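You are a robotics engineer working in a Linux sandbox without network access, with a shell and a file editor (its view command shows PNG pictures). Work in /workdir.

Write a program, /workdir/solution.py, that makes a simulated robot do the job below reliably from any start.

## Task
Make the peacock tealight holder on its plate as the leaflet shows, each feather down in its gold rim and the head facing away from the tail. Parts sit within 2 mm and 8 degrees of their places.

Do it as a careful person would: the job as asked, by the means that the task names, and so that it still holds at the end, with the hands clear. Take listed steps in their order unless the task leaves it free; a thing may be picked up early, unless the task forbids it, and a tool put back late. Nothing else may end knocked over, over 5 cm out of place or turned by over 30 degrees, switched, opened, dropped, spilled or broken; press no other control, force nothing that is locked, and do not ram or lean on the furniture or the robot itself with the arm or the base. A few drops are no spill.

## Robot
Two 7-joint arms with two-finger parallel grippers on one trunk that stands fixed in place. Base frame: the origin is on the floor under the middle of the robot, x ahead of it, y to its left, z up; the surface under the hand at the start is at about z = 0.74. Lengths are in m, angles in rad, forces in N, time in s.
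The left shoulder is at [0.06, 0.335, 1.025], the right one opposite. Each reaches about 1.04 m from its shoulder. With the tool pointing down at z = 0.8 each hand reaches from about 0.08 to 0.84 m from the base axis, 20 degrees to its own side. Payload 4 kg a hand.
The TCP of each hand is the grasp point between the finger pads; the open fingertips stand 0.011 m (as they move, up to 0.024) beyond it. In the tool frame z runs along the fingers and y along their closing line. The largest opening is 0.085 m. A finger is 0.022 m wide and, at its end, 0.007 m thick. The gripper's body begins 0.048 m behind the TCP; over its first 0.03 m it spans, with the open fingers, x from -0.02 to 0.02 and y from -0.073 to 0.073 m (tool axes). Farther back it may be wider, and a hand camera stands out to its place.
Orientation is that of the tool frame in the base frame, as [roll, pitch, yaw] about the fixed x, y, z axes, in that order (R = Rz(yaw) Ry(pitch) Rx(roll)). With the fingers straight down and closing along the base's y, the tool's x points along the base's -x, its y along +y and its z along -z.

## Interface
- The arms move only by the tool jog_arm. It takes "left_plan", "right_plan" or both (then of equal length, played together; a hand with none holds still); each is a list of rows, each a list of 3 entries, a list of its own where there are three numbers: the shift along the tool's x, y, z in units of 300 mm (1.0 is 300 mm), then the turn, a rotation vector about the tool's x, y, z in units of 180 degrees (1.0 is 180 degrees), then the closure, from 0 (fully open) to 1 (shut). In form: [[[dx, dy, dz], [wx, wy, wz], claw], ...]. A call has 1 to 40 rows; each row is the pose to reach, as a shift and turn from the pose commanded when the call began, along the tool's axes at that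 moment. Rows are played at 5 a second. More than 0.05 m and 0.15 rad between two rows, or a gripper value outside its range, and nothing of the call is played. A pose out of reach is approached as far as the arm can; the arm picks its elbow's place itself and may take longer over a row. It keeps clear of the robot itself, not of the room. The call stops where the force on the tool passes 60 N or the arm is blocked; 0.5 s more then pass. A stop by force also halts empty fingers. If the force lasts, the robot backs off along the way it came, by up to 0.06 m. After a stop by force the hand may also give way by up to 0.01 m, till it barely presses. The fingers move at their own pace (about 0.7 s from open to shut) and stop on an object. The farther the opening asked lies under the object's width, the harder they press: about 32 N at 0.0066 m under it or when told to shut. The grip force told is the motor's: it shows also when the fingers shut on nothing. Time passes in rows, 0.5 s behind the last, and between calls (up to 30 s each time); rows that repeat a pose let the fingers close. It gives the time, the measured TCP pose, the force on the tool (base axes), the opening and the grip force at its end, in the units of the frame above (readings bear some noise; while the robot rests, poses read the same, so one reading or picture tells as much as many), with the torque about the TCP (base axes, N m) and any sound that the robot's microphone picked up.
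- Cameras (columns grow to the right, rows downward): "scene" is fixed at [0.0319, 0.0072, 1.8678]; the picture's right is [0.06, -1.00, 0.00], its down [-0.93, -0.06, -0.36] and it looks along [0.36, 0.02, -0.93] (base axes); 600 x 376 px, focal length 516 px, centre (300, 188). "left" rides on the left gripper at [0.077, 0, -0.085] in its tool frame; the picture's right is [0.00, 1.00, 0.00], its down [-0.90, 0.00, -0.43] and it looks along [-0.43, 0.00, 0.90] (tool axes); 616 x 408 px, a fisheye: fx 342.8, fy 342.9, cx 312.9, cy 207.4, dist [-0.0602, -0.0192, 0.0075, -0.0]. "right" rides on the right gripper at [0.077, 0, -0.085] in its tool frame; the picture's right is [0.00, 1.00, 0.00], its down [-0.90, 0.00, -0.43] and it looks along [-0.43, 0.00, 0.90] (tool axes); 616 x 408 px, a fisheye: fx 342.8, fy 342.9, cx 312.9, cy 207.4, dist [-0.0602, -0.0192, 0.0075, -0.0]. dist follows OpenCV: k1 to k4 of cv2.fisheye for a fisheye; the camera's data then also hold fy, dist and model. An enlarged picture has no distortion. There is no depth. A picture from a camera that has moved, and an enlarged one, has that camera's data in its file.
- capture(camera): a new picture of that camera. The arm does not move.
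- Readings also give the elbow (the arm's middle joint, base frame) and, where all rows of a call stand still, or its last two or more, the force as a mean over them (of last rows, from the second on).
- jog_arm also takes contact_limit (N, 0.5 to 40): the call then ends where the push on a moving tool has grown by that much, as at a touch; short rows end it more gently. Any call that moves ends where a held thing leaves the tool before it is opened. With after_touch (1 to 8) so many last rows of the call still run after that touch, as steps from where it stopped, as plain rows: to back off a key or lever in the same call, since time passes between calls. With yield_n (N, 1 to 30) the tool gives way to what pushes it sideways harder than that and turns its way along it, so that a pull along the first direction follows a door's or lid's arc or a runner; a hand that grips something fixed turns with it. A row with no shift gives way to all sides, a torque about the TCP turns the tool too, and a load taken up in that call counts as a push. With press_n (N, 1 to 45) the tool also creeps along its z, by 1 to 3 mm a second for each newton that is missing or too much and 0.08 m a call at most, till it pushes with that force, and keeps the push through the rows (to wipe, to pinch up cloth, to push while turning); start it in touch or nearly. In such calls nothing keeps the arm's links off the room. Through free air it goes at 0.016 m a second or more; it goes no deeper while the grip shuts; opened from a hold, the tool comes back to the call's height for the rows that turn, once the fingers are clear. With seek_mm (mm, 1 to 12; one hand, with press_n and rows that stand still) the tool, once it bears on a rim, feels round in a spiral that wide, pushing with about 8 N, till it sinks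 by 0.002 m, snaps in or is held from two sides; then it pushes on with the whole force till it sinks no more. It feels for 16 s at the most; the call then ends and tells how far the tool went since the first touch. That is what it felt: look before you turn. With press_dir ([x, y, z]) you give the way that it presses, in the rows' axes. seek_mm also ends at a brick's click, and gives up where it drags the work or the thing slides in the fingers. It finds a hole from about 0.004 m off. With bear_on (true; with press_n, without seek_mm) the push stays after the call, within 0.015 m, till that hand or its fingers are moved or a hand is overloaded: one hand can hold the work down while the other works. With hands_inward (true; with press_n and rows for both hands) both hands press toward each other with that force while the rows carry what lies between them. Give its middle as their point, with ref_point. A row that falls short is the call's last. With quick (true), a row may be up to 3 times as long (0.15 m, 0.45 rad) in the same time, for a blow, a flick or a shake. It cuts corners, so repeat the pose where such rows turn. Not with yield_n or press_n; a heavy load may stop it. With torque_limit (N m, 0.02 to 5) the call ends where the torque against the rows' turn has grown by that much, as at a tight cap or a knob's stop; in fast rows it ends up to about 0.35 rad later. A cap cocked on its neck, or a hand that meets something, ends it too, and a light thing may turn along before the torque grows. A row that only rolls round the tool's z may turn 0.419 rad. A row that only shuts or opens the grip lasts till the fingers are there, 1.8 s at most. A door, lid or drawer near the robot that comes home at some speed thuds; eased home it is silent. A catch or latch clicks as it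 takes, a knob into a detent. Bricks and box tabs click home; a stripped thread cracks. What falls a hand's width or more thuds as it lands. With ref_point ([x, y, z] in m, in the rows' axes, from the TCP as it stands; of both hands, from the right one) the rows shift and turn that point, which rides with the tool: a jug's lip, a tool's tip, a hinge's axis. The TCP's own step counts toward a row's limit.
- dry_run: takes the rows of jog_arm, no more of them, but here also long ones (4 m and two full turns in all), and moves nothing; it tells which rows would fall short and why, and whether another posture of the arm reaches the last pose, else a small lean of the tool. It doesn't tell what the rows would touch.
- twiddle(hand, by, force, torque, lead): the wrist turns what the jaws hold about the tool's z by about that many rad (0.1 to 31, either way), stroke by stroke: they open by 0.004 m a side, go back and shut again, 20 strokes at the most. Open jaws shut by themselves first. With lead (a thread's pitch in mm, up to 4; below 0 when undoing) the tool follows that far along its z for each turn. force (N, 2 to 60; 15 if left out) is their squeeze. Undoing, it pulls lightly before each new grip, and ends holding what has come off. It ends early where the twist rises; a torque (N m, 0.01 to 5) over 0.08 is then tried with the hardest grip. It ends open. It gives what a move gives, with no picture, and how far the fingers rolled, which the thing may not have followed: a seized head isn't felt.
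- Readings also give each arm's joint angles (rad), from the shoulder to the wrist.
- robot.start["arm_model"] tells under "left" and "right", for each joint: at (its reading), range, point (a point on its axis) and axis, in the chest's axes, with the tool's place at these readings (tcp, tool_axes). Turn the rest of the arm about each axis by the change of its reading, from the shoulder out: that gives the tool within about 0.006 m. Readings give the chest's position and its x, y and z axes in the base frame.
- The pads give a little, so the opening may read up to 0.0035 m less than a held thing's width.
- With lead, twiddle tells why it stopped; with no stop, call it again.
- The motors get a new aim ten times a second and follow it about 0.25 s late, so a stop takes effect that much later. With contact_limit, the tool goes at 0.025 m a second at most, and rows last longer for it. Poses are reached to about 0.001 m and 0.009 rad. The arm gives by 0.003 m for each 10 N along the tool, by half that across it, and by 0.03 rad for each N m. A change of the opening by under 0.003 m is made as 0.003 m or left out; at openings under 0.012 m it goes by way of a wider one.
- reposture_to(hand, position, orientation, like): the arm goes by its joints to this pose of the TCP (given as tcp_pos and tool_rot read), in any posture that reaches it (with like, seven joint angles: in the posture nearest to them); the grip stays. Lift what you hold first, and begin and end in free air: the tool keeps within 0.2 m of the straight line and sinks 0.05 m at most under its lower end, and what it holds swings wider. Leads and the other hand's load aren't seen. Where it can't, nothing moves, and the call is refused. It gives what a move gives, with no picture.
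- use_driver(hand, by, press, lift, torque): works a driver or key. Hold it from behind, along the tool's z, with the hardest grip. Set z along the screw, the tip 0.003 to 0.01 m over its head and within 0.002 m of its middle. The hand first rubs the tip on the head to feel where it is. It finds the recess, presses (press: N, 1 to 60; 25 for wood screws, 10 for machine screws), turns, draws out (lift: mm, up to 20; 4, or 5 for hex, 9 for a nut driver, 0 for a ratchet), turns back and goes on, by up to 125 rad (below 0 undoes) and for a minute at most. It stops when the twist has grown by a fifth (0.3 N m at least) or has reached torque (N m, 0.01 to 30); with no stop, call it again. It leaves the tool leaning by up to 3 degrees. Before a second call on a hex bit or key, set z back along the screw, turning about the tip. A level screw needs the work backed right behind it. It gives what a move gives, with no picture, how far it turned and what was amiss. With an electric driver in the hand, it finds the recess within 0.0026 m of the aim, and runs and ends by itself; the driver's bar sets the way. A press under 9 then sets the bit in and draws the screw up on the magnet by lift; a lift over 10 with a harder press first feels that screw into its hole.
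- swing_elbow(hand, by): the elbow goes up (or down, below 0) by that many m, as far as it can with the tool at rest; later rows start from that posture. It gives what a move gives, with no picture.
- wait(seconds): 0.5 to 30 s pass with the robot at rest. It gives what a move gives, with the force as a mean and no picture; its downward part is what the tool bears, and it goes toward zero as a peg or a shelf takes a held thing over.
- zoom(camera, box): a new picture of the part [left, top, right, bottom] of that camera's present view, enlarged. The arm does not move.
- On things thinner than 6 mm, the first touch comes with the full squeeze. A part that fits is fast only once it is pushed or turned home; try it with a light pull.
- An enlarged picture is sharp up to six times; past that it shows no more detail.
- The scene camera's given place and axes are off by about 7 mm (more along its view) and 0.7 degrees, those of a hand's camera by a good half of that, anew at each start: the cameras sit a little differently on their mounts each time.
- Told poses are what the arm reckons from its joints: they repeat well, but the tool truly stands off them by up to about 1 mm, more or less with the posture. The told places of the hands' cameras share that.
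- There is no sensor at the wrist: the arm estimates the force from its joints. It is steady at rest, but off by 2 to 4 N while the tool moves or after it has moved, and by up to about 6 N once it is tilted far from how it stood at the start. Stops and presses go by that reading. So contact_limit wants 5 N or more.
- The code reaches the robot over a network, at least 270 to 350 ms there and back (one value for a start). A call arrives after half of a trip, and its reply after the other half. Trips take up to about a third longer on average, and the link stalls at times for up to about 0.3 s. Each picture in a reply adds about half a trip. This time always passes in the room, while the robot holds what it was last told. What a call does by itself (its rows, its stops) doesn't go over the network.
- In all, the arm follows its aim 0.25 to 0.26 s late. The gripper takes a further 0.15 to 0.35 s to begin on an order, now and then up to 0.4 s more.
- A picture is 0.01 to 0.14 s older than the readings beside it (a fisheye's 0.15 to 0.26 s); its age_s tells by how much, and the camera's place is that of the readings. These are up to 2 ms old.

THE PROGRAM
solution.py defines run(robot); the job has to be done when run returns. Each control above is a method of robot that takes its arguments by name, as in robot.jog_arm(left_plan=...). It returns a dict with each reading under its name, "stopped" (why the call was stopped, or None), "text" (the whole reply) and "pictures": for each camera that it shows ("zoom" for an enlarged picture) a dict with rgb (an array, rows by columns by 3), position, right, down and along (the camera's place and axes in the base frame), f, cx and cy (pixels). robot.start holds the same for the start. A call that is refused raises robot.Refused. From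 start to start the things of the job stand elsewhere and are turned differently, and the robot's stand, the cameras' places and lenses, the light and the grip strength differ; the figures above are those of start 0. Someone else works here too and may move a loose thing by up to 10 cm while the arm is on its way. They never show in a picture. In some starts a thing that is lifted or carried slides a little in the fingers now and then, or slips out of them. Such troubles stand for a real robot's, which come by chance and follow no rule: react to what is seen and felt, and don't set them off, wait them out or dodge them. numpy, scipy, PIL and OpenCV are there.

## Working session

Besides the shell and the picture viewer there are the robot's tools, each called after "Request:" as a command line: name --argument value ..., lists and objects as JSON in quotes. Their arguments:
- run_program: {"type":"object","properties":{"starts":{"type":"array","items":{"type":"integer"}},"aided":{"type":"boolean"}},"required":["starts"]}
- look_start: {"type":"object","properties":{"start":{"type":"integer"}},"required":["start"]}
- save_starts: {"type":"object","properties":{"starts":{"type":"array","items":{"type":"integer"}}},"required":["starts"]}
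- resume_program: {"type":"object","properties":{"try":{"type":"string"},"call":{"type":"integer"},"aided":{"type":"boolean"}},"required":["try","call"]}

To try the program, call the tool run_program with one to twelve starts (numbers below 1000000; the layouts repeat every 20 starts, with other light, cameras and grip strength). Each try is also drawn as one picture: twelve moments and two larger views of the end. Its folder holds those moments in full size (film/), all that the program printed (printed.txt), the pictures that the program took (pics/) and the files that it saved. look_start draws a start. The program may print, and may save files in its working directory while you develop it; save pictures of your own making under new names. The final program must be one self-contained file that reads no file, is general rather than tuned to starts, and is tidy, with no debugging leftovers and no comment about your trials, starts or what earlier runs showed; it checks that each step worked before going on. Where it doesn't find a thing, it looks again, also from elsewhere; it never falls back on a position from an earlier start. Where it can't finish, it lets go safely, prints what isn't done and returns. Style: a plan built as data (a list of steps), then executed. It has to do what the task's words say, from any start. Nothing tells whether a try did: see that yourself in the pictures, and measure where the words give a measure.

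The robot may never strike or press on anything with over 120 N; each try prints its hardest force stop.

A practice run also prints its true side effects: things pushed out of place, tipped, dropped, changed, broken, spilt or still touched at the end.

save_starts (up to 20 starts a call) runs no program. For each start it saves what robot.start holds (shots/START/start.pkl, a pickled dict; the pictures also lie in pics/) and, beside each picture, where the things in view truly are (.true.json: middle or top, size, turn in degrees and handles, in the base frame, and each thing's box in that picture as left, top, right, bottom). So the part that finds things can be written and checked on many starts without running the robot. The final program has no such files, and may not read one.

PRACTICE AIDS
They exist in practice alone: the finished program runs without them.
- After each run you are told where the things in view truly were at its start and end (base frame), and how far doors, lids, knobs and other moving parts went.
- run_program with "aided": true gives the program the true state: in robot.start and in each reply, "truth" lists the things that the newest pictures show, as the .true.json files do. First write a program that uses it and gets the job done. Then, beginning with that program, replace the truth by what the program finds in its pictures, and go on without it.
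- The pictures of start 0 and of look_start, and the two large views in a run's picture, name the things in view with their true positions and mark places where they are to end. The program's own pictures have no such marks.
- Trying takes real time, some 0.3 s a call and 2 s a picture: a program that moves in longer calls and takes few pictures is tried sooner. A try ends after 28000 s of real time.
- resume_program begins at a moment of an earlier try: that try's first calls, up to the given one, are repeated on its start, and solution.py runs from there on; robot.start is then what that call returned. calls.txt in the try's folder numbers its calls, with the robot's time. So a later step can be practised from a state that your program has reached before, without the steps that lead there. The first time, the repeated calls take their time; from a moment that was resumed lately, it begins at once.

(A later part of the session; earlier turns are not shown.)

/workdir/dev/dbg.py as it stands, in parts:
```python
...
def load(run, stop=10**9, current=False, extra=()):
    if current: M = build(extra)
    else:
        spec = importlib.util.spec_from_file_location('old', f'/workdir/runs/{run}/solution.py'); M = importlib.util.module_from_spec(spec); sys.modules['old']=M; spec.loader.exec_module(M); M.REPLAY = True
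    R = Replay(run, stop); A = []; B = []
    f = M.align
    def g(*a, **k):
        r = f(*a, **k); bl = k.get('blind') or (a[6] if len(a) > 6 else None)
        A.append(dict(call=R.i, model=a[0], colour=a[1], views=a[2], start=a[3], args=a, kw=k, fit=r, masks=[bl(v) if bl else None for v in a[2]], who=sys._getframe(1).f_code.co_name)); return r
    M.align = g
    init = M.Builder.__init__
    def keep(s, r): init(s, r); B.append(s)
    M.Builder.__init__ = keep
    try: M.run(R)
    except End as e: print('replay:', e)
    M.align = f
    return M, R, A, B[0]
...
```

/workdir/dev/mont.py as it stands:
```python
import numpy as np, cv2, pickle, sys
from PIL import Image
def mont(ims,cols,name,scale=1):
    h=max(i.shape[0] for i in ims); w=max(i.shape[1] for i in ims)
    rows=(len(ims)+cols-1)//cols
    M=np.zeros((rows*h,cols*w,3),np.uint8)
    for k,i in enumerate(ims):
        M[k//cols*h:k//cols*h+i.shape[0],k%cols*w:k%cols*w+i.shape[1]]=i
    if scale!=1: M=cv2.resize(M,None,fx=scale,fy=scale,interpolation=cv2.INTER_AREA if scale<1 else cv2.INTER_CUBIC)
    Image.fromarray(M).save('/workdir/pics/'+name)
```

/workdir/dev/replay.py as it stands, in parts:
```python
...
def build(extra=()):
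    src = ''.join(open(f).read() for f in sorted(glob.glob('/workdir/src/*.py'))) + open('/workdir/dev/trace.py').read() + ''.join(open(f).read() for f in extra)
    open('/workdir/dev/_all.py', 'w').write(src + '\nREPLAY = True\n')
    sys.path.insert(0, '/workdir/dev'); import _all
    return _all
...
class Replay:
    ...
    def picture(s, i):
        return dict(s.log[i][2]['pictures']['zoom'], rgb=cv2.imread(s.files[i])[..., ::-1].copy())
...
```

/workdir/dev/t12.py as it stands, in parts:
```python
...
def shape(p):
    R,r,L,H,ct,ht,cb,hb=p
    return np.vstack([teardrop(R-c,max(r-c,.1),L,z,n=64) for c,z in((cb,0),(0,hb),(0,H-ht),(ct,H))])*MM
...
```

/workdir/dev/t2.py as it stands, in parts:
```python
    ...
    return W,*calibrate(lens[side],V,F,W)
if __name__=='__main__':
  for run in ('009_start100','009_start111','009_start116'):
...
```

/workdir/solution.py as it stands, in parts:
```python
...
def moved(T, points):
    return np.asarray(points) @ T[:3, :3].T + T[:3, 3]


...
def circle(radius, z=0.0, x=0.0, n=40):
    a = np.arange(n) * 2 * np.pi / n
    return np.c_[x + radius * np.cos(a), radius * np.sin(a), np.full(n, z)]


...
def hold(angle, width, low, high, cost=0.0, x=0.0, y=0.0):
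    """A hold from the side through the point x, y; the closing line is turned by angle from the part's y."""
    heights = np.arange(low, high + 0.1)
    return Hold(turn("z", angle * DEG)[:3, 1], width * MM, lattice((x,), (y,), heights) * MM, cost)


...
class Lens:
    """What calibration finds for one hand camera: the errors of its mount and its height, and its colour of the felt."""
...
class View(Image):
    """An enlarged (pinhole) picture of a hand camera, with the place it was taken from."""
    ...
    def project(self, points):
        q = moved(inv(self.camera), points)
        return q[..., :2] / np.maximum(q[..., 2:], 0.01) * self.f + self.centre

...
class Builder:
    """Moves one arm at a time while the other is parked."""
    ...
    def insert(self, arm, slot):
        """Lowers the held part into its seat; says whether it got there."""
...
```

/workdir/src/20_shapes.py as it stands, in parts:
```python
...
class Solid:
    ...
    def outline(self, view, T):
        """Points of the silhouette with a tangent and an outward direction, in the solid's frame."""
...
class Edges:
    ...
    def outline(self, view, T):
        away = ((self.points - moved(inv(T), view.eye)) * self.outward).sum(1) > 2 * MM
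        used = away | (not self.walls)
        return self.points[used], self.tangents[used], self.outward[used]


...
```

Request:
run_program --starts '[0,1,5,11]' --aided true

```text
start 0: the program ran to its end; ended at 1270 s after 592 calls; force stops 0; side effects: none; picture: runs/013_start0/film.png
truly, at the start (base frame, m): peacock plate middle [0.412, 0.025, 0.772], turned -90.0 degrees; purple silk bangle middle [0.254, -0.163, 0.756], turned 89.0 degrees; gold silk bangle middle [0.373, -0.188, 0.756], turned -2.0 degrees; purple silk bangle middle [0.497, -0.361, 0.745], turned -144.0 degrees; candle cup middle [0.235, -0.047, 0.757], turned -100.0 degrees; tealight middle [0.533, -0.16, 0.759], turned -172.0 degrees; peacock head middle [0.405, -0.365, 0.78], turned 1.0 degrees; large teal feather middle [0.459, 0.187, 0.757], turned -48.0 degrees; large blue feather middle [0.538, 0.264, 0.757], turned 10.0 degrees; large teal feather middle [0.28, 0.414, 0.746], turned -98.0 degrees; large blue feather middle [0.232, 0.014, 0.749], turned 94.0 degrees; large teal feather middle [0.336, 0.409, 0.746], turned 32.0 degrees; large blue feather middle [0.305, 0.329, 0.757], turned 123.0 degrees; large teal feather middle [0.347, 0.224, 0.757], turned 65.0 degrees; small green feather middle [0.255, 0.125, 0.757], turned -32.0 degrees; small green feather middle [0.223, 0.344, 0.746], turned -113.0 degrees
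truly, at the end (base frame, m): peacock plate middle [0.413, 0.025, 0.772], turned -90.0 degrees; purple silk bangle middle [0.288, 0.138, 0.756], turned 92.0 degrees; gold silk bangle middle [0.398, -0.18, 0.756], turned 4.0 degrees; purple silk bangle middle [0.287, -0.151, 0.756], turned -148.0 degrees; candle cup middle [0.396, 0.025, 0.794], turned -102.0 degrees; tealight middle [0.395, 0.025, 0.806], turned -172.0 degrees; peacock head middle [0.491, -0.159, 0.791], turned 91.0 degrees; large teal feather middle [0.395, -0.073, 0.769], turned -90.0 degrees; large blue feather middle [0.538, 0.264, 0.757], turned 10.0 degrees; large teal feather middle [0.28, 0.414, 0.746], turned -98.0 degrees; large blue feather middle [0.232, 0.014, 0.749], turned 94.0 degrees; large teal feather middle [0.336, 0.409, 0.746], turned 32.0 degrees; large blue feather middle [0.305, 0.329, 0.757], turned 123.0 degrees; large teal feather middle [0.347, 0.224, 0.757], turned 65.0 degrees; small green feather middle [0.41, -0.036, 0.769], turned -76.0 degrees; small green feather middle [0.223, 0.344, 0.746], turned -113.0 degrees
purple bangle number 1 on the post: the purple bangle has moved in the fingers
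purple bangle number 1 on the post: the purple bangle has moved in the fingers
purple bangle number 1 on the post: the purple bangle has moved in the fingers
gold bangle number 2 on the post: the gold bangle has moved in the fingers
gold bangle number 2 on the post: the gold bangle has moved in the fingers
gold bangle number 2 on the post: the gold bangle has moved in the fingers
purple bangle number 3 on the post: the purple bangle has moved in the fingers
purple bangle number 3 on the post: the purple bangle has moved in the fingers
purple bangle number 3 on the post: the purple bangle has moved in the fingers
candle cup in the post: the candle cup has moved in the fingers
candle cup in the post: the candle cup has moved in the fingers
candle cup in the post: it does not sit right
Not done: peacock head in its socket
calls 592 sim 1270 cpu 68 real 1242

start 1: the program ran to its end; ended at 1314 s after 581 calls; force stops 0; side effects: none; picture: runs/013_start1/film.png
truly, at the start (base frame, m): peacock plate middle [0.413, -0.175, 0.772], turned -90.0 degrees; purple silk bangle middle [0.242, -0.163, 0.754], turned 149.0 degrees; gold silk bangle middle [0.254, -0.282, 0.756], turned -10.0 degrees; purple silk bangle middle [0.451, -0.538, 0.752], turned 149.0 degrees; candle cup middle [0.339, -0.377, 0.761], turned -124.0 degrees; tealight middle [0.58, -0.436, 0.748], turned -164.0 degrees; peacock head middle [0.392, -0.45, 0.791], turned -142.0 degrees; large teal feather middle [0.532, 0.006, 0.757], turned 38.0 degrees; large blue feather middle [0.559, 0.069, 0.749], turned -110.0 degrees; large teal feather middle [0.488, 0.096, 0.757], turned -75.0 degrees; large blue feather middle [0.406, -0.006, 0.757], turned 142.0 degrees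; large teal feather middle [0.423, 0.221, 0.746], turned -50.0 degrees; large blue feather middle [0.278, 0.222, 0.746], turned 111.0 degrees; large teal feather middle [0.266, -0.01, 0.757], turned 82.0 degrees; small green feather middle [0.339, 0.011, 0.757], turned 131.0 degrees; small green feather middle [0.34, 0.076, 0.757], turned 11.0 degrees
truly, at the end (base frame, m): peacock plate middle [0.413, -0.175, 0.772], turned -90.0 degrees; purple silk bangle middle [0.241, -0.159, 0.754], turned 153.0 degrees; gold silk bangle middle [0.407, 0.067, 0.756], turned -9.0 degrees; purple silk bangle middle [0.426, -0.361, 0.756], turned 138.0 degrees; candle cup middle [0.395, -0.175, 0.794], turned -123.0 degrees; tealight middle [0.396, -0.175, 0.806], turned -164.0 degrees; peacock head middle [0.301, -0.061, 0.791], turned 90.0 degrees; large teal feather middle [0.532, 0.006, 0.757], turned 38.0 degrees; large blue feather middle [0.559, 0.07, 0.749], turned -110.0 degrees; large teal feather middle [0.488, 0.096, 0.757], turned -75.0 degrees; large blue feather middle [0.406, -0.006, 0.757], turned 142.0 degrees; large teal feather middle [0.423, 0.221, 0.746], turned -50.0 degrees; large blue feather middle [0.278, 0.222, 0.746], turned 111.0 degrees; large teal feather middle [0.395, -0.272, 0.769], turned -90.0 degrees; small green feather middle [0.339, 0.011, 0.757], turned 131.0 degrees; small green feather middle [0.34, 0.076, 0.757], turned 11.0 degrees
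purple bangle number 1 on the post: the fingers did not close on the purple bangle
purple bangle number 1 on the post: the purple bangle has moved in the fingers
purple bangle number 1 on the post: the purple bangle has moved in the fingers
gold bangle number 2 on the post: the gold bangle has moved in the fingers
gold bangle number 2 on the post: the gold bangle has moved in the fingers
gold bangle number 2 on the post: the gold bangle has moved in the fingers
purple bangle number 3 on the post: the purple bangle has moved in the fingers
purple bangle number 3 on the post: the purple bangle has moved in the fingers
purple bangle number 3 on the post: the purple bangle has moved in the fingers
Not done: peacock head in its socket
calls 581 sim 1314 cpu 64 real 1308

start 5: the program ran to its end; ended at 1222 s after 587 calls; force stops 0; side effects: none; picture: runs/013_start5/film.png
truly, at the start (base frame, m): peacock plate middle [0.513, -0.125, 0.772], turned -90.0 degrees; purple silk bangle middle [0.341, -0.324, 0.754], turned 34.0 degrees; gold silk bangle middle [0.386, -0.439, 0.756], turned 94.0 degrees; purple silk bangle middle [0.486, -0.455, 0.756], turned 93.0 degrees; candle cup middle [0.534, -0.31, 0.761], turned -84.0 degrees; tealight middle [0.602, -0.34, 0.759], turned -109.0 degrees; peacock head middle [0.515, -0.391, 0.791], turned -27.0 degrees; large teal feather middle [0.583, 0.055, 0.757], turned 123.0 degrees; large blue feather middle [0.734, 0.101, 0.746], turned 24.0 degrees; large teal feather middle [0.443, 0.272, 0.746], turned 13.0 degrees; large blue feather middle [0.628, 0.201, 0.757], turned 119.0 degrees; large teal feather middle [0.421, 0.197, 0.757], turned 148.0 degrees; large blue feather middle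 [0.587, 0.27, 0.746], turned -80.0 degrees; large teal feather middle [0.367, -0.011, 0.757], turned -175.0 degrees; small green feather middle [0.529, 0.078, 0.757], turned -41.0 degrees; small green feather middle [0.37, -0.09, 0.757], turned -132.0 degrees
truly, at the end (base frame, m): peacock plate middle [0.513, -0.125, 0.772], turned -90.0 degrees; purple silk bangle middle [0.437, 0.078, 0.756], turned 32.0 degrees; gold silk bangle middle [0.425, -0.323, 0.756], turned 89.0 degrees; purple silk bangle middle [0.425, -0.433, 0.756], turned 87.0 degrees; candle cup middle [0.495, -0.125, 0.794], turned -84.0 degrees; tealight middle [0.494, -0.125, 0.806], turned -109.0 degrees; peacock head middle [0.528, -0.322, 0.791], turned 60.0 degrees; large teal feather middle [0.495, -0.223, 0.769], turned -89.0 degrees; large blue feather middle [0.734, 0.101, 0.746], turned 24.0 degrees; large teal feather middle [0.443, 0.272, 0.746], turned 13.0 degrees; large blue feather middle [0.628, 0.201, 0.757], turned 119.0 degrees; large teal feather middle [0.421, 0.197, 0.757], turned 148.0 degrees; large blue feather middle [0.587, 0.27, 0.746], turned -80.0 degrees; large teal feather middle [0.367, -0.011, 0.757], turned -175.0 degrees; small green feather middle [0.529, 0.078, 0.757], turned -41.0 degrees; small green feather middle [0.37, -0.09, 0.757], turned -132.0 degrees
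small green feather in inner rim 1: it does not sit right
purple bangle number 1 on the post: the purple bangle has moved in the fingers
purple bangle number 1 on the post: the purple bangle has moved in the fingers
purple bangle number 1 on the post: the purple bangle has moved in the fingers
gold bangle number 2 on the post: the gold bangle has moved in the fingers
gold bangle number 2 on the post: the gold bangle has moved in the fingers
gold bangle number 2 on the post: the gold bangle has moved in the fingers
purple bangle number 3 on the post: the purple bangle has moved in the fingers
purple bangle number 3 on the post: the purple bangle has moved in the fingers
purple bangle number 3 on the post: the purple bangle has moved in the fingers
candle cup in the post: it does not sit right
candle cup in the post: no grasp was found for the candle cup
candle cup in the post: the candle cup is no longer where it was
Not done: peacock head in its socket
calls 587 sim 1222 cpu 68 real 1209

start 11: the program ran to its end; ended at 1269 s after 611 calls; force stops 0; side effects: none; picture: runs/013_start11/film.png
truly, at the start (base frame, m): peacock plate middle [0.463, -0.075, 0.772], turned -90.0 degrees; purple silk bangle middle [0.296, -0.069, 0.756], turned -109.0 degrees; gold silk bangle middle [0.364, -0.428, 0.754], turned -79.0 degrees; purple silk bangle middle [0.459, -0.347, 0.756], turned 83.0 degrees; candle cup middle [0.329, -0.347, 0.761], turned -161.0 degrees; tealight middle [0.599, -0.338, 0.756], turned 34.0 degrees; peacock head middle [0.581, -0.469, 0.75], turned -147.0 degrees; large teal feather middle [0.556, 0.178, 0.757], turned 69.0 degrees; large blue feather middle [0.641, 0.191, 0.746], turned -124.0 degrees; large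 teal feather middle [0.494, 0.25, 0.757], turned 117.0 degrees; large blue feather middle [0.452, 0.105, 0.757], turned 85.0 degrees; large teal feather middle [0.37, 0.196, 0.757], turned 117.0 degrees; large blue feather middle [0.442, 0.314, 0.746], turned 141.0 degrees; large teal feather middle [0.286, 0.064, 0.752], turned -154.0 degrees; small green feather middle [0.452, 0.174, 0.757], turned 143.0 degrees; small green feather middle [0.272, 0.223, 0.746], turned -101.0 degrees
truly, at the end (base frame, m): peacock plate middle [0.463, -0.075, 0.772], turned -90.0 degrees; purple silk bangle middle [0.296, -0.069, 0.756], turned -109.0 degrees; gold silk bangle middle [0.336, -0.243, 0.756], turned -106.0 degrees; purple silk bangle middle [0.446, -0.273, 0.756], turned 78.0 degrees; candle cup middle [0.444, -0.075, 0.794], turned -131.0 degrees; tealight middle [0.445, -0.076, 0.806], turned 50.0 degrees; peacock head middle [0.395, -0.37, 0.791], turned -121.0 degrees; large teal feather middle [0.445, -0.173, 0.769], turned -91.0 degrees; large blue feather middle [0.641, 0.191, 0.746], turned -124.0 degrees; large teal feather middle [0.494, 0.25, 0.757], turned 117.0 degrees; large blue feather middle [0.453, 0.105, 0.757], turned 89.0 degrees; large teal feather middle [0.37, 0.196, 0.757], turned 117.0 degrees; large blue feather middle [0.442, 0.314, 0.746], turned 141.0 degrees; large teal feather middle [0.285, 0.065, 0.752], turned -154.0 degrees; small green feather middle [0.452, 0.174, 0.757], turned 143.0 degrees; small green feather middle [0.272, 0.223, 0.746], turned -101.0 degrees
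purple bangle number 1 on the post: the purple bangle has moved in the fingers
purple bangle number 1 on the post: the purple bangle has moved in the fingers
purple bangle number 1 on the post: the purple bangle has moved in the fingers
gold bangle number 2 on the post: the gold bangle has moved in the fingers
gold bangle number 2 on the post: the gold bangle has moved in the fingers
gold bangle number 2 on the post: the gold bangle has moved in the fingers
purple bangle number 3 on the post: the purple bangle has moved in the fingers
purple bangle number 3 on the post: the purple bangle has moved in the fingers
purple bangle number 3 on the post: the purple bangle has moved in the fingers
candle cup in the post: the candle cup has moved in the fingers
candle cup in the post: it does not sit right
candle cup in the post: no candle cup was found
tealight in the cup: the tealight has moved in the fingers
Not done: peacock head in its socket
calls 611 sim 1268 cpu 73 real 1212
```

```bash
cd /workdir; grep -v "^      " runs/013_start0/trace.txt | cut -c1-230 | awk 'NR<=48'
```

```text
[  20     79] survey plate [392.  24. 763.   0.   0.   4.] mat [394.1  26.4 751.    0.   -0.    0.5] leaflet [612.8  82.2 740.    0.    0.   -9.6] grey [array([171., 169., 144.]), array([158., 150., 125.])]
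[  27    110] calibrate [395.3  24.7 764.    0.    0.   -0.3] misfit 0.9 mount [-1.7 -3.   1.1  4.7  0.7 -0.7] 
[  37    166] calibrate [394.2  25.4 762.8   0.    0.    0.1] misfit 1.1 mount [ 0.1 -0.8  0.6 -1.2 -1.5 -0.2] 
[  44    181] examine right peacock head [ 428.8 -379.7  747. ] s0.80 n2 -> peacock head [ 406.1 -361.6  740.4   -0.    -0.   -87.9] s0.71 n1 mid [ 406.2 -364.7  781. ] TRUE peacock head [ 405. -365.  780.] yaw1 tilt0 
[  49    190] examine right small green feather [254.6 125.1 758. ] s0.80 n5 -> small green feather [258.3 122.3 751.4  -0.    0.  148.2] s0.86 n1 mid [255.2 124.2 756.8] TRUE small green  [255. 125. 757.] yaw-32 tilt0 
[  49    190] choose_grasp right w16 gap3.5 lean0 cost-1.8 [  0.    0.   28.7 180.    0.    0. ] tool [258.3 122.3 780.1 180.    0.  148.2] 
[  56    204] measure_load s0.68/30 d[ 0.7 -0.1 -0.  -0.  -0.  -1.4] mid [ 4.3  0.2 22.7] TRUE small green  [ 4.   0.5 23.5] yaw-180 tilt0 
[  57    206] pick pre s0.68/30 d[ 0.7 -0.1 -0.  -0.  -0.  -1.4] opening 15.0 load [  -0.6    0.1   28.6 -180.     0.     1.4] 
[  60    209] measure_load s0.98/43 d[-0.4  0.  -0.  -0.  -0.   0.9] mid [ 3.9  0.1 22.7] TRUE small green  [ 4.3 -0.2 24. ] yaw-181 tilt0 
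[  60    209] track_plate True s1.00/217 d[ 1.3 -1.  -0.  -0.   0.  -0.4] 
[  62    211] measure_load s0.53/23 d[0.4 0.2 0.  0.  0.  9. ] mid [ 4.3 -0.7 22.7] TRUE small green  [ 4.8  0.  23.5] yaw-180 tilt0 
[  62    211] track_plate True s0.98/152 d[ 0.3  0.2 -0.   0.   0.   0. ] 
[  64    213] measure_load s0.67/29 d[-0.1 -0.3 -0.   0.  -0.  -8.9] mid [ 4.4  0.2 22.7] TRUE small green  [ 4.6 -0.7 23.3] yaw-180 tilt0 
[  64    213] track_plate True s0.98/160 d[-0.3  0.1 -0.   0.   0.   0. ] 
[  66    215] measure_load s0.56/25 d[ 0.   0.1 -0.  -0.  -0.  -2. ] mid [ 4.4  0.2 22.7] TRUE small green  [ 4.8 -0.1 22.7] yaw-180 tilt0 
[  66    215] track_plate True s0.99/160 d[-0.2 -0.  -0.   0.   0.   0. ] 
[  68    217] measure_load s0.50/21 d[ 0.   0.2  0.   0.  -0.   9.2] mid [ 4.3 -0.6 22.7] TRUE small green  [ 4.9  0.1 23.8] yaw-180 tilt1 
[  68    217] track_plate True s0.98/157 d[ 0.  -0.2 -0.   0.   0.   0. ] 
[  70    219] measure_load s0.67/30 d[-0.  -0.3 -0.  -0.  -0.  -7.5] mid [ 4.4  0.2 22.7] TRUE small green  [ 4.5  0.  23.6] yaw-181 tilt0 
[  70    219] track_plate True s1.00/164 d[ 0.5  0.3 -0.   0.   0.  -0.1] 
[  71    221] line_up True off [-0.4  0.2  6.  -0.1 -0.1 -0.7] aim-tcp [0.1 0.4 0.1] 
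[  72    223] insert True off [-0.1 -0.3  0.8 -0.1 -0.2 -0.7] force [0.3 0.7 3. ] 
[  79    233] track_plate True s0.78/492 d[ 0.3 -0.3 -0.  -0.   0.  -0. ] 
[  79    233] inspect small green feather in inner rim 1: True [-0.4 -0.1  0.   0.   0.   3. ] 0.67 1.00 0.78 0.70 0.70 0.65 TRUE small green  [3.9 0.8 5.6] yaw-180 tilt0 
[  79    233] attempt ==== small green feather in inner rim 1 True 
[  84    242] examine right large teal feather [460.3 187.  758. ] s0.80 n6 -> large teal feather [463.4 181.5 751.4  -0.    0.  131.7] s0.97 n1 mid [459.6 185.7 756.5] TRUE large teal f [459. 187. 757.] yaw-48 tilt0 
[  89    249] examine right small green feather [433.8 232.2 758.4] s0.80 n7 -> small green feather [430.4 232.  750.7   2.4  -3.7  40.2] s0.78 n1 mid [433.1 233.9 756.9] TRUE large teal f [459. 187. 757.] yaw-48 tilt0 
[  89    249] choose_grasp right w24 gap3.5 lean0 cost-1.8 [  0.    0.   28.4 180.    0.    0. ] tool [463.4 181.5 779.8 180.    0.  131.7] 
[  96    264] measure_load s0.71/59 d[-0.4 -0.  -0.  -0.  -0.   0.3] mid [ 5.5 -0.  22.7] TRUE large teal f [ 6.6  0.4 22.6] yaw-179 tilt0 
[  97    266] pick pre s0.71/59 d[-0.4 -0.  -0.  -0.  -0.   0.3] opening 22.4 load [   0.2    0.    28.6 -180.     0.    -0.3] 
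[ 101    272] measure_load s1.00/84 d[-0.1 -0.  -0.  -0.  -0.   0.1] mid [ 5.5  0.  22.7] TRUE large teal f [ 6.8 -0.4 22. ] yaw-180 tilt1 
[ 101    272] track_plate True s1.00/145 d[-0.3  0.2 -0.   0.   0.   0. ] 
[ 103    274] measure_load s0.65/54 d[ 0.  -0.  -0.  -0.  -0.   0.2] mid [ 5.5  0.  22.7] TRUE large teal f [ 5.9 -0.6 22.2] yaw-179 tilt1 
[ 103    274] track_plate True s1.00/120 d[ 0.4  0.  -0.   0.   0.  -0. ] 
[ 103    274] line_up True off [ 0.1  0.1  6.2 -0.  -0.2 -0. ] aim-tcp [0.3 0.4 0.2] 
[ 104    276] insert True off [ 0.   0.1  0.3 -0.  -0.2 -0. ] force [-0.1  1.5 -0.7] 
[ 111    286] track_plate True s0.75/283 d[-0.2 -0.5 -0.   0.   0.  -0. ] 
[ 111    286] inspect large teal feather in outer rim 1: True [0.4 0.1 0.  0.  0.  1.2] 0.65 1.00 0.75 0.78 0.78 0.75 TRUE large teal f [6.7 0.6 5.6] yaw-180 tilt0 
[ 111    286] attempt ==== large teal feather in outer rim 1 True 
[ 116    294] examine right purple bangle [ 251.9 -140.1  758.4] s0.80 n6 -> purple bangle [ 254.6 -163.7  751.4   -0.     0.     3.3] s0.74 n1 mid [ 254.6 -163.7  756.2] TRUE purple silk  [ 254. -163.  756.] yaw89 tilt0 
[ 116    294] choose_grasp left w7 gap4.0 lean0 cost-0.8 [ -0.  -27.7  28.7 180.    0.  180. ] tool [ 256.2 -191.3  780.1 -180.    -0.  -176.7] 
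[ 126    322] measure_load s0.14/55 d[-4.5 -0.  -0.   0.  -0.  -2.5] mid [ 0.3 27.7 23.1] TRUE purple silk  [ 0.3 27.5 23.2] yaw267 tilt1 
[ 127    324] pick pre s0.14/55 d[-4.5 -0.  -0.   0.  -0.  -2.5] opening 4.1 load [  0.3 -27.7  28.1 180.    0.  180. ] 
[ 129    327] measure_load s0.15/61 d[-5.   0.3 -0.   0.  -0.  -1.8] mid [ 0.3 27.7 23.1] TRUE purple silk  [ 0.8 28.3 23.8] yaw267 tilt1 
[ 130    328] line_up TROUBLE the purple bangle has moved in the fingers
[ 130    328] insert TROUBLE the purple bangle has moved in the fingers
[ 130    328] attempt TROUBLE the purple bangle has moved in the fingers
[ 136    339] lay_down purple bangle [286.9 138.7 751.8   0.1  -0.1   5. ] s0.80 n2 
```

```bash
cd /workdir && grep -v "^      " runs/013_start0/trace.txt | cut -c1-210 | awk -F'[][ ]+' '$2>=395' | grep -v "TROUBLE the\|track_plate" | head -70
```

```text
[ 397    775] measure_load s0.47/80 d[-0.5  0.1 -0.  -0.   0.   5.3] mid [ 0.8 -0.  22.2] TRUE candle cup [-1.5  0.2 22.6] yaw-279 tilt0 
[ 398    777] pick pre s0.47/80 d[-0.5  0.1 -0.  -0.   0.   5.3] opening 44.5 load [  0.8  -0.3  32.7 180.    0.  159.7] 
[ 400    780] measure_load s0.48/81 d[-0.3  0.1 -0.   0.   0.  -0.3] mid [ 1.2 -0.  22.2] TRUE candle cup [-1.3 -0.2 23.5] yaw-279 tilt0 
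[ 402    782] measure_load s0.47/80 d[ 0.3 -0.1 -0.   0.   0.  -6.7] mid [ 0.8 -0.  22.2] TRUE candle cup [-1.1 -0.4 24.1] yaw-279 tilt0 
[ 402    782] line_up True off [-0.1  0.1 11.   0.  -0.  10.1] aim-tcp [ 0.2 -0.1  0.1] 
[ 403    786] insert True off [-0.2 -0.1  0.1  0.  -0.  10.1] force [-0.1 -1.8  0.6] 
[ 410    794] inspect candle cup in the post: False  0.99 0.94 0.98 0.97 0.96 0.65 TRUE candle cup [ 2.1 -0.2  8.6] yaw-102 tilt0 
[ 410    794] attempt TROUBLE it does not sit right
[ 419    810] examine right tealight [ 559.5 -156.7  747.4] s0.80 n5 -> tealight [ 533.9 -159.5  751.4    0.    -0.     5.9] s0.80 n1 mid [ 533.9 -159.5  759. ] TRUE tealight [ 533. -160.  759.] yaw-172 tilt0 
[ 419    810] choose_grasp right w38 gap3.5 lean0 cost-1.8 [   0.     0.    31.7 -180.     0.   150. ] tool [ 533.9 -159.5  783.1  180.     0.   155.9] 
[ 426    822] measure_load s0.52/52 d[ 0.3 -0.2 -0.  -0.   0.  -3.9] mid [-0.2 -0.  23.8] TRUE tealight [ 0.   0.4 24.2] yaw-330 tilt0 
[ 427    824] pick pre s0.52/52 d[ 0.3 -0.2 -0.  -0.   0.  -3.9] opening 37.7 load [ -0.2   0.1  31.8 180.    0.  153.9] 
[ 429    826] measure_load s0.91/90 d[ 0.7 -0.3 -0.   0.   0.   1.4] mid [-0.9  0.  23.8] TRUE tealight [-0.4  0.4 24.1] yaw-330 tilt0 
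[ 431    828] measure_load s0.70/69 d[ 0.  -0.  -0.  -0.   0.  -2.3] mid [-1.  -0.  23.8] TRUE tealight [ 0.   0.7 24.2] yaw-330 tilt0 
[ 433    830] measure_load s1.00/99 d[-0.   0.1 -0.   0.   0.   7.7] mid [-0.9  0.  23.8] TRUE tealight [-0.1  0.7 24.7] yaw-330 tilt0 
[ 435    832] measure_load s1.00/100 d[ 0.  -0.1 -0.   0.   0.  -4.7] mid [-1.  -0.  23.8] TRUE tealight [-0.2  0.8 24.3] yaw-330 tilt0 
[ 437    834] measure_load s0.94/94 d[-0.   0.  -0.   0.   0.  -2.8] mid [-0.9 -0.  23.8] TRUE tealight [ 0.2  0.7 24.6] yaw-330 tilt0 
[ 439    836] measure_load s0.99/99 d[ 0.   0.  -0.   0.   0.   7.9] mid [-0.9  0.  23.8] TRUE tealight [-0.2  0.9 24.4] yaw-330 tilt0 
[ 440    838] line_up True off [ 0.1 -0.4 11.3 -0.1  0.2 11.3] aim-tcp [-0.5  0.  -0.6] 
[ 441    840] insert True off [-0.  -0.4  0.  -0.1  0.2 11.3] force [-0.4  0.5  1.7] 
[ 448    849] inspect tealight in the cup: True [-0.8  0.1  0.  -0.   0.   4.6] 0.99 0.72 0.62 0.63 0.62 0.63 TRUE tealight [-0.6  0.4  7.1] yaw-172 tilt0 
[ 448    849] attempt ==== tealight in the cup True (3.1s)
[ 453    856] examine right peacock head [ 406.1 -361.6  740.4   -0.    -0.   -87.9] s0.71 n7 -> peacock head [ 405.8 -361.5  740.4    0.    -0.   -87.1] s0.62 n1 mid [ 406.  -364.6  781.8] TRUE peacock head [ 
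[ 453    856] choose_grasp right w22 gap9.0 lean0 cost-2.7 [  0.6   0.   44.  180.    0.  180. ] tool [ 405.9 -362.1  784.4  180.     0.    92.9] 
[ 460    873] measure_load s0.85/46 d[ 0.1  0.1 -0.  -0.  -0.   0.3] mid [-2.9  0.1  3.3] TRUE peacock head [-3.  -1.   3.9] yaw-89 tilt0 
[ 461    875] pick pre s0.85/46 d[ 0.1  0.1 -0.  -0.  -0.   0.3] opening 17.7 load [  0.2  -0.1  43.8 180.   -0.  179.7] 
[ 464    885] measure_load s0.86/44 d[ 0.  -0.  -0.  -0.  -0.  -0.9] mid [-2.9  0.1  3.3] TRUE peacock head [-3.7 -1.   4.2] yaw-90 tilt0 
[ 464    885] line_up False off [ 0.6  0.  36.   0.1  0.2 -0.8] aim-tcp [ 0.7 -0.2  0.2] 
[ 468    897] refind_plate [395.4  24.9 763.4  -0.   -0.   -0.3] 
[ 471    910] measure_load s0.86/44 d[ 0.   0.  -0.  -0.  -0.  -0.2] mid [-2.9  0.1  3.3] TRUE peacock head [-4.3 -1.3  4.4] yaw-89 tilt0 
[ 471    910] line_up False off [ 0.1  0.6 36.2 -0.1 -0.1 -0. ] aim-tcp [ 0.1 -0.1  0.1] 
[ 475    923] refind_plate [395.2  24.9 763.4  -0.    0.   -0.3] 
[ 478    936] measure_load s0.84/43 d[-0.   0.  -0.  -0.  -0.   0.3] mid [-2.9  0.2  3.3] TRUE peacock head [-3.8 -1.2  4.5] yaw-90 tilt0 
[ 478    936] line_up False off [ 0.3  0.5 36.3 -0.1 -0.1  0.6] aim-tcp [0.1 0.1 0. ] 
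[ 482    948] refind_plate [395.3  24.8 763.4  -0.   -0.   -0.3] 
[ 485    961] measure_load s0.91/48 d[ 0. -0. -0. -0. -0.  1.] mid [-2.9  0.2  3.3] TRUE peacock head [-4.1 -0.5  4.7] yaw-89 tilt0 
[ 485    961] line_up False off [ 0.1  0.6 36.5 -0.1 -0.1  1.1] aim-tcp [-0.3  0.4 -0.1] 
[ 489    973] refind_plate [395.2  25.  763.4  -0.    0.   -0.3] 
[ 489    973] insert False off [-115.2   -0.3  198.    -0.3   -0.1 -179.3] force [-0.2  2.  -1.2] 
[ 494    986] lay_down peacock head [ 488.4 -159.9  751.9   -0.1    0.     0.4] s0.80 n2 
[ 494    986] attempt ==== peacock head in its socket False (3.7s)
[ 500    992] examine right peacock head [ 488.4 -159.9  751.9   -0.1    0.     0.4] s0.80 n2 -> peacock head [ 488.3 -160.1  751.4    0.    -0.     1.1] s0.68 n1 mid [ 491.4 -160.   792.7] TRUE peacock head [ 
[ 500    992] choose_grasp right w22 gap9.0 lean0 cost-2.7 [  0.6   0.   44.  180.    0.  180. ] tool [ 488.9 -160.1  795.4  180.     0.  -178.9] 
[ 507   1008] measure_load s0.89/51 d[ 0.4  0.1 -0.  -0.  -0.   1.5] mid [-2.9  0.2  3.5] TRUE peacock head [-3.2  0.2  3.5] yaw271 tilt0 
[ 508   1010] pick pre s0.89/51 d[ 0.4  0.1 -0.  -0.  -0.   1.5] opening 18.0 load [  0.2  -0.1  44.  180.   -0.  178.5] 
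[ 512   1024] measure_load s0.80/47 d[-0.  -0.1 -0.  -0.  -0.  -1.3] mid [-2.9  0.1  3.5] TRUE peacock head [-4.1 -0.7  3.7] yaw-90 tilt0 
[ 512   1024] line_up False off [-0.   0.1 36.3 -0.1  0.  -1. ] aim-tcp [ 0.2  0.1 -0.2] 
[ 516   1036] refind_plate [395.2  24.9 763.4  -0.    0.   -0.3] 
[ 519   1049] measure_load s0.86/48 d[-0.   0.1 -0.  -0.  -0.  -0.8] mid [-2.9  0.1  3.5] TRUE peacock head [-3.4 -1.1  4. ] yaw-90 tilt0 
[ 519   1049] line_up False off [-0.3  0.5 36.6 -0.  -0.1 -0.6] aim-tcp [-0.3 -0.2  0.1] 
[ 523   1062] refind_plate [395.4  24.8 763.4  -0.   -0.   -0.3] 
[ 526   1075] measure_load s0.82/45 d[ 0.  -0.  -0.  -0.  -0.  -0.8] mid [-2.9  0.1  3.5] TRUE peacock head [-4.  -1.   4.5] yaw-89 tilt0 
[ 526   1075] line_up False off [ 0.3  0.2 36.2 -0.  -0.1 -0.7] aim-tcp [-0.2 -0.6 -0.2] 
[ 530   1087] refind_plate [395.2  25.  763.4  -0.   -0.   -0.3] 
[ 533   1100] measure_load s0.84/49 d[ 0.  -0.  -0.  -0.  -0.  -0.4] mid [-2.9  0.   3.5] TRUE peacock head [-4.3 -1.2  4.1] yaw-89 tilt0 
[ 533   1100] line_up False off [-0.3  0.5 36.7  0.  -0.1 -0.2] aim-tcp [-0.2 -0.1  0.1] 
[ 537   1112] refind_plate [395.2  24.8 763.4  -0.    0.   -0.3] 
[ 537   1112] insert False off [-114.2   -0.9  197.     0.2   -0.1  178.6] force [-0.2  1.4 -1.6] 
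[ 542   1124] lay_down peacock head [ 488.5 -159.7  751.3    0.2   -0.1   -1.6] s0.80 n2 
[ 542   1124] attempt ==== peacock head in its socket False (4.3s)
[ 548   1131] examine right peacock head [ 488.5 -159.7  751.3    0.2   -0.1   -1.6] s0.80 n2 -> peacock head [ 487.8 -160.2  751.4   -0.    -0.     1.5] s0.69 n1 mid [ 490.9 -160.1  792.7] TRUE peacock head [ 
[ 548   1131] choose_grasp right w22 gap9.0 lean0 cost-2.7 [  0.6   0.   44.  180.    0.  180. ] tool [ 488.4 -160.2  795.4 -180.     0.  -178.5] 
[ 555   1146] measure_load s0.98/52 d[ 0.5  0.1 -0.  -0.  -0.   0.9] mid [-2.7  0.1  3.5] TRUE peacock head [-3.   0.5  3.5] yaw271 tilt0 
[ 556   1148] pick pre s0.98/52 d[ 0.5  0.1 -0.  -0.  -0.   0.9] opening 17.7 load [  0.4  -0.1  44.  180.   -0.  179.1] 
[ 560   1162] measure_load s0.93/54 d[ 0.  -0.  -0.  -0.  -0.  -0.2] mid [-2.7  0.1  3.5] TRUE peacock head [-3.7 -0.8  3.3] yaw-90 tilt0 
[ 560   1162] line_up False off [ 0.1  0.1 35.9  0.   0.1 -0.2] aim-tcp [-0.1 -0.2  0. ] 
[ 564   1175] refind_plate [395.2  24.9 763.4  -0.   -0.   -0.3] 
[ 567   1188] measure_load s0.90/52 d[ 0.   0.  -0.  -0.  -0.  -0.1] mid [-2.7  0.1  3.5] TRUE peacock head [-4.  -1.2  3.4] yaw-90 tilt0 
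[ 567   1188] line_up False off [-0.1  0.6 36.   0.  -0.1 -0. ] aim-tcp [ 0.3  0.1 -0. ] 
[ 571   1201] refind_plate [395.1  24.8 763.4   0.   -0.   -0.3] 
```

```bash
cd /workdir/dev && cat > t24.py <<'E'
from dbg import *
D=[]
for run in ['013_start0','013_start1','013_start5','013_start11']:
    M,R,A,B=load(run)
    for a in A:
        kind=[k for k in M.PARTS if k.outline[0] is getattr(a['model'],'shape',a['model']) or k.outline[0] is a['model']]
        if a['who'] in('fit_part','measure_load') and kind:
            L=R.log[a['call']-1][2]
            a.update(run=run,kind=kind[0].name,truth=L.get('truth'),plate=B.world.plate,table=B.world.table)
            D.append(dict(run=run,call=a['call'],who=a['who'],kind=kind[0].name,truth=L.get('truth'),views=[(v.picture,v.lens.mount,v.lens.grey,v.lens.lift,v.opening,v.distance) for v in a['views']],start=a['start'],pose=a['fit'].pose,support=a['fit'].support,colour=a['colour'],sunk=hasattr(a['model'],'level'),matrix=getattr(a['model'],'matrix',None),plate=B.world.plate,table=B.world.table,reach=a['args'][4],give=a['kw'].get('give')))
pickle.dump(D,open('r13.pkl','wb'))
E
time python t24.py 2>&1 | grep -v "moved in" | tail -20; ls -la r13.pkl
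```

```text
real	8m49.077s
user	1m38.513s
sys	2m42.629s
ls: cannot access 'r13.pkl': No such file or directory
```

```bash
free -g; cd /workdir/dev && cat > rec.py <<'E'
"""rec.py run...: replays tries with their own program and stores light records of all align calls in runs/X/aligns.pkl"""
import sys, importlib.util, pickle; sys.path.insert(0,'/workdir/dev')
from replay import *
def record(run):
    spec = importlib.util.spec_from_file_location('old', f'/workdir/runs/{run}/solution.py'); M = importlib.util.module_from_spec(spec); sys.modules['old']=M; spec.loader.exec_module(M); M.REPLAY = True
    R = Replay(run); A = []; B = []; f = M.align; pic = R.picture
    R.picture = lambda i: dict(pic(i), index=i)
    def g(*a, **k):
        r = f(*a, **k); m = a[0]; w = B[0].world; arm = B[0].arm
        kind = [q.name for q in M.PARTS if (q.outline[0] is m or q.outline[0] is getattr(m, 'shape', None))]
        fr = sys._getframe(1); who = [fr.f_code.co_name]
        while fr.f_back and len(who) < 5: fr = fr.f_back; who.append(fr.f_code.co_name)
        A.append(dict(run=run, call=R.i, who=[n for n in who if n not in ('g', '<listcomp>')], kind=kind[0] if kind else None, colour=a[1], start=a[3], reach=a[4], give=k.get('give', a[5] if len(a) > 5 else None),
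                      views=[(v.picture['index'], v.lens.mount, v.lens.grey, v.lens.lift, v.opening, v.distance) for v in a[2]], pose=r.pose, support=r.support, count=r.count,
                      matrix=getattr(m, 'matrix', None), plate=w.plate, table=w.table, seated={str(s): T for s, T in w.seated.items()},
                      load=arm.load and (arm.load.kind.name, arm.load.pose, arm.load.grasp.hold.width)))
        return r
    M.align = g
    init = M.Builder.__init__
    def keep(s, r): init(s, r); B.append(s)
    M.Builder.__init__ = keep
    try: M.run(R)
    except End as e: print('replay:', e)
    pickle.dump(A, open(f'/workdir/runs/{run}/aligns.pkl', 'wb'))
RS = {}
def aligns(*runs): return [a for run in runs for a in pickle.load(open(f'/workdir/runs/{run}/aligns.pkl', 'rb'))]
def replay_of(a):
    if a['run'] not in RS: RS[a['run']] = Replay(a['run'])
    return RS[a['run']]
def views(M, a): return [M.View(replay_of(a).picture(i), M.Lens(m, g, l), o, d) for i, m, g, l, o, d in a['views']]
def kind_of(M, a): return next(k for k in M.PARTS if k.name == a['kind'])
def true_near(a, p):
    ts = replay_of(a).log[a['call']-1][2].get('truth') or []
    ts = ts.get('things') if isinstance(ts, dict) else ts
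    ts = [t for t in ts if (a['kind'] or 'plate').split()[-1] in t['name']]
    return min(ts, key=lambda t: np.linalg.norm(np.array(t['centre'])-p)) if ts else None
def draw(M, v, items, text='', gain=1.3, size=500, centre=None, half=None, mask=None):
    im = np.clip(255*(v.raw/255.)**(1/gain), 0, 255).astype(np.uint8)
    if mask is not None: im[mask] = im[mask]*0.7+(0, 0, 60)
    x0 = y0 = 0
    if centre is not None:
        c = np.round(v.project(centre)).astype(int); r = int(half/np.linalg.norm(centre-v.eye)*v.f)
        im = cv2.getRectSubPix(im, (2*r+1, 2*r+1), (float(c[0]), float(c[1]))); x0, y0 = c-r
    sc = size/im.shape[1]; im = cv2.resize(im, None, fx=sc, fy=sc, interpolation=cv2.INTER_CUBIC if sc > 1 else cv2.INTER_AREA)
    for (model, T), col in zip(items, ((0, 255, 255), (255, 255, 0), (255, 0, 255))):
        pts = model.outline(v, T)[0] if hasattr(model, 'outline') else model
        for p in (v.project(M.moved(T, pts))-(x0, y0)+.5)*sc-.5:
            if abs(p).max() < 5000: cv2.circle(im, tuple(np.round(p*16).astype(int)), 12, col, -1, cv2.LINE_AA, 4)
    cv2.putText(im, text, (3, 16), 0, 0.55, (255, 255, 255), 2)
    return im
if __name__ == '__main__':
    for run in sys.argv[1:]: record(run)
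E
(python rec.py 013_start0 013_start1 >/dev/null 2>&1 & python rec.py 013_start5 013_start11 > /dev/null 2>&1; wait); ls -la ../runs/013*/aligns.pkl
```

```text
               total        used        free      shared  buff/cache   available
Mem:               3           0           3           0           0           3
Swap:              0           0           0
-rw-r--r-- 1 agent agent 162215 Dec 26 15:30 ../runs/013_start0/aligns.pkl
-rw-r--r-- 1 agent agent 155970 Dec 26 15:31 ../runs/013_start1/aligns.pkl
-rw-r--r-- 1 agent agent 152027 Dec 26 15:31 ../runs/013_start11/aligns.pkl
-rw-r--r-- 1 agent agent 153336 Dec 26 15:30 ../runs/013_start5/aligns.pkl
```

```bash
cd /workdir/dev && cat > t25.py <<'E'
from rec import *
from mont import mont
M=build()
ims=[]
for run in ['013_start0','013_start5','013_start11']:
    A=aligns(run)
    for kind,who in (('purple bangle','pick'),('purple bangle','watch_load'),('gold bangle','watch_load'),('candle cup','watch_load')):
        a=next(a for a in A if a['kind']==kind and a['who'][0]=='measure_load' and who in a['who'])
        v=views(M,a)[0]; k=kind_of(M,a)
        ims.append(draw(M,v,[(k.outline[0],a['start'])],f"{a['call']} {a['support']:.2f}",size=400,centre=M.moved(a['start'],k.middle),half=0.045))
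mont(ims,4,'m.png')
E
python t25.py
```

```text
(no output)
```

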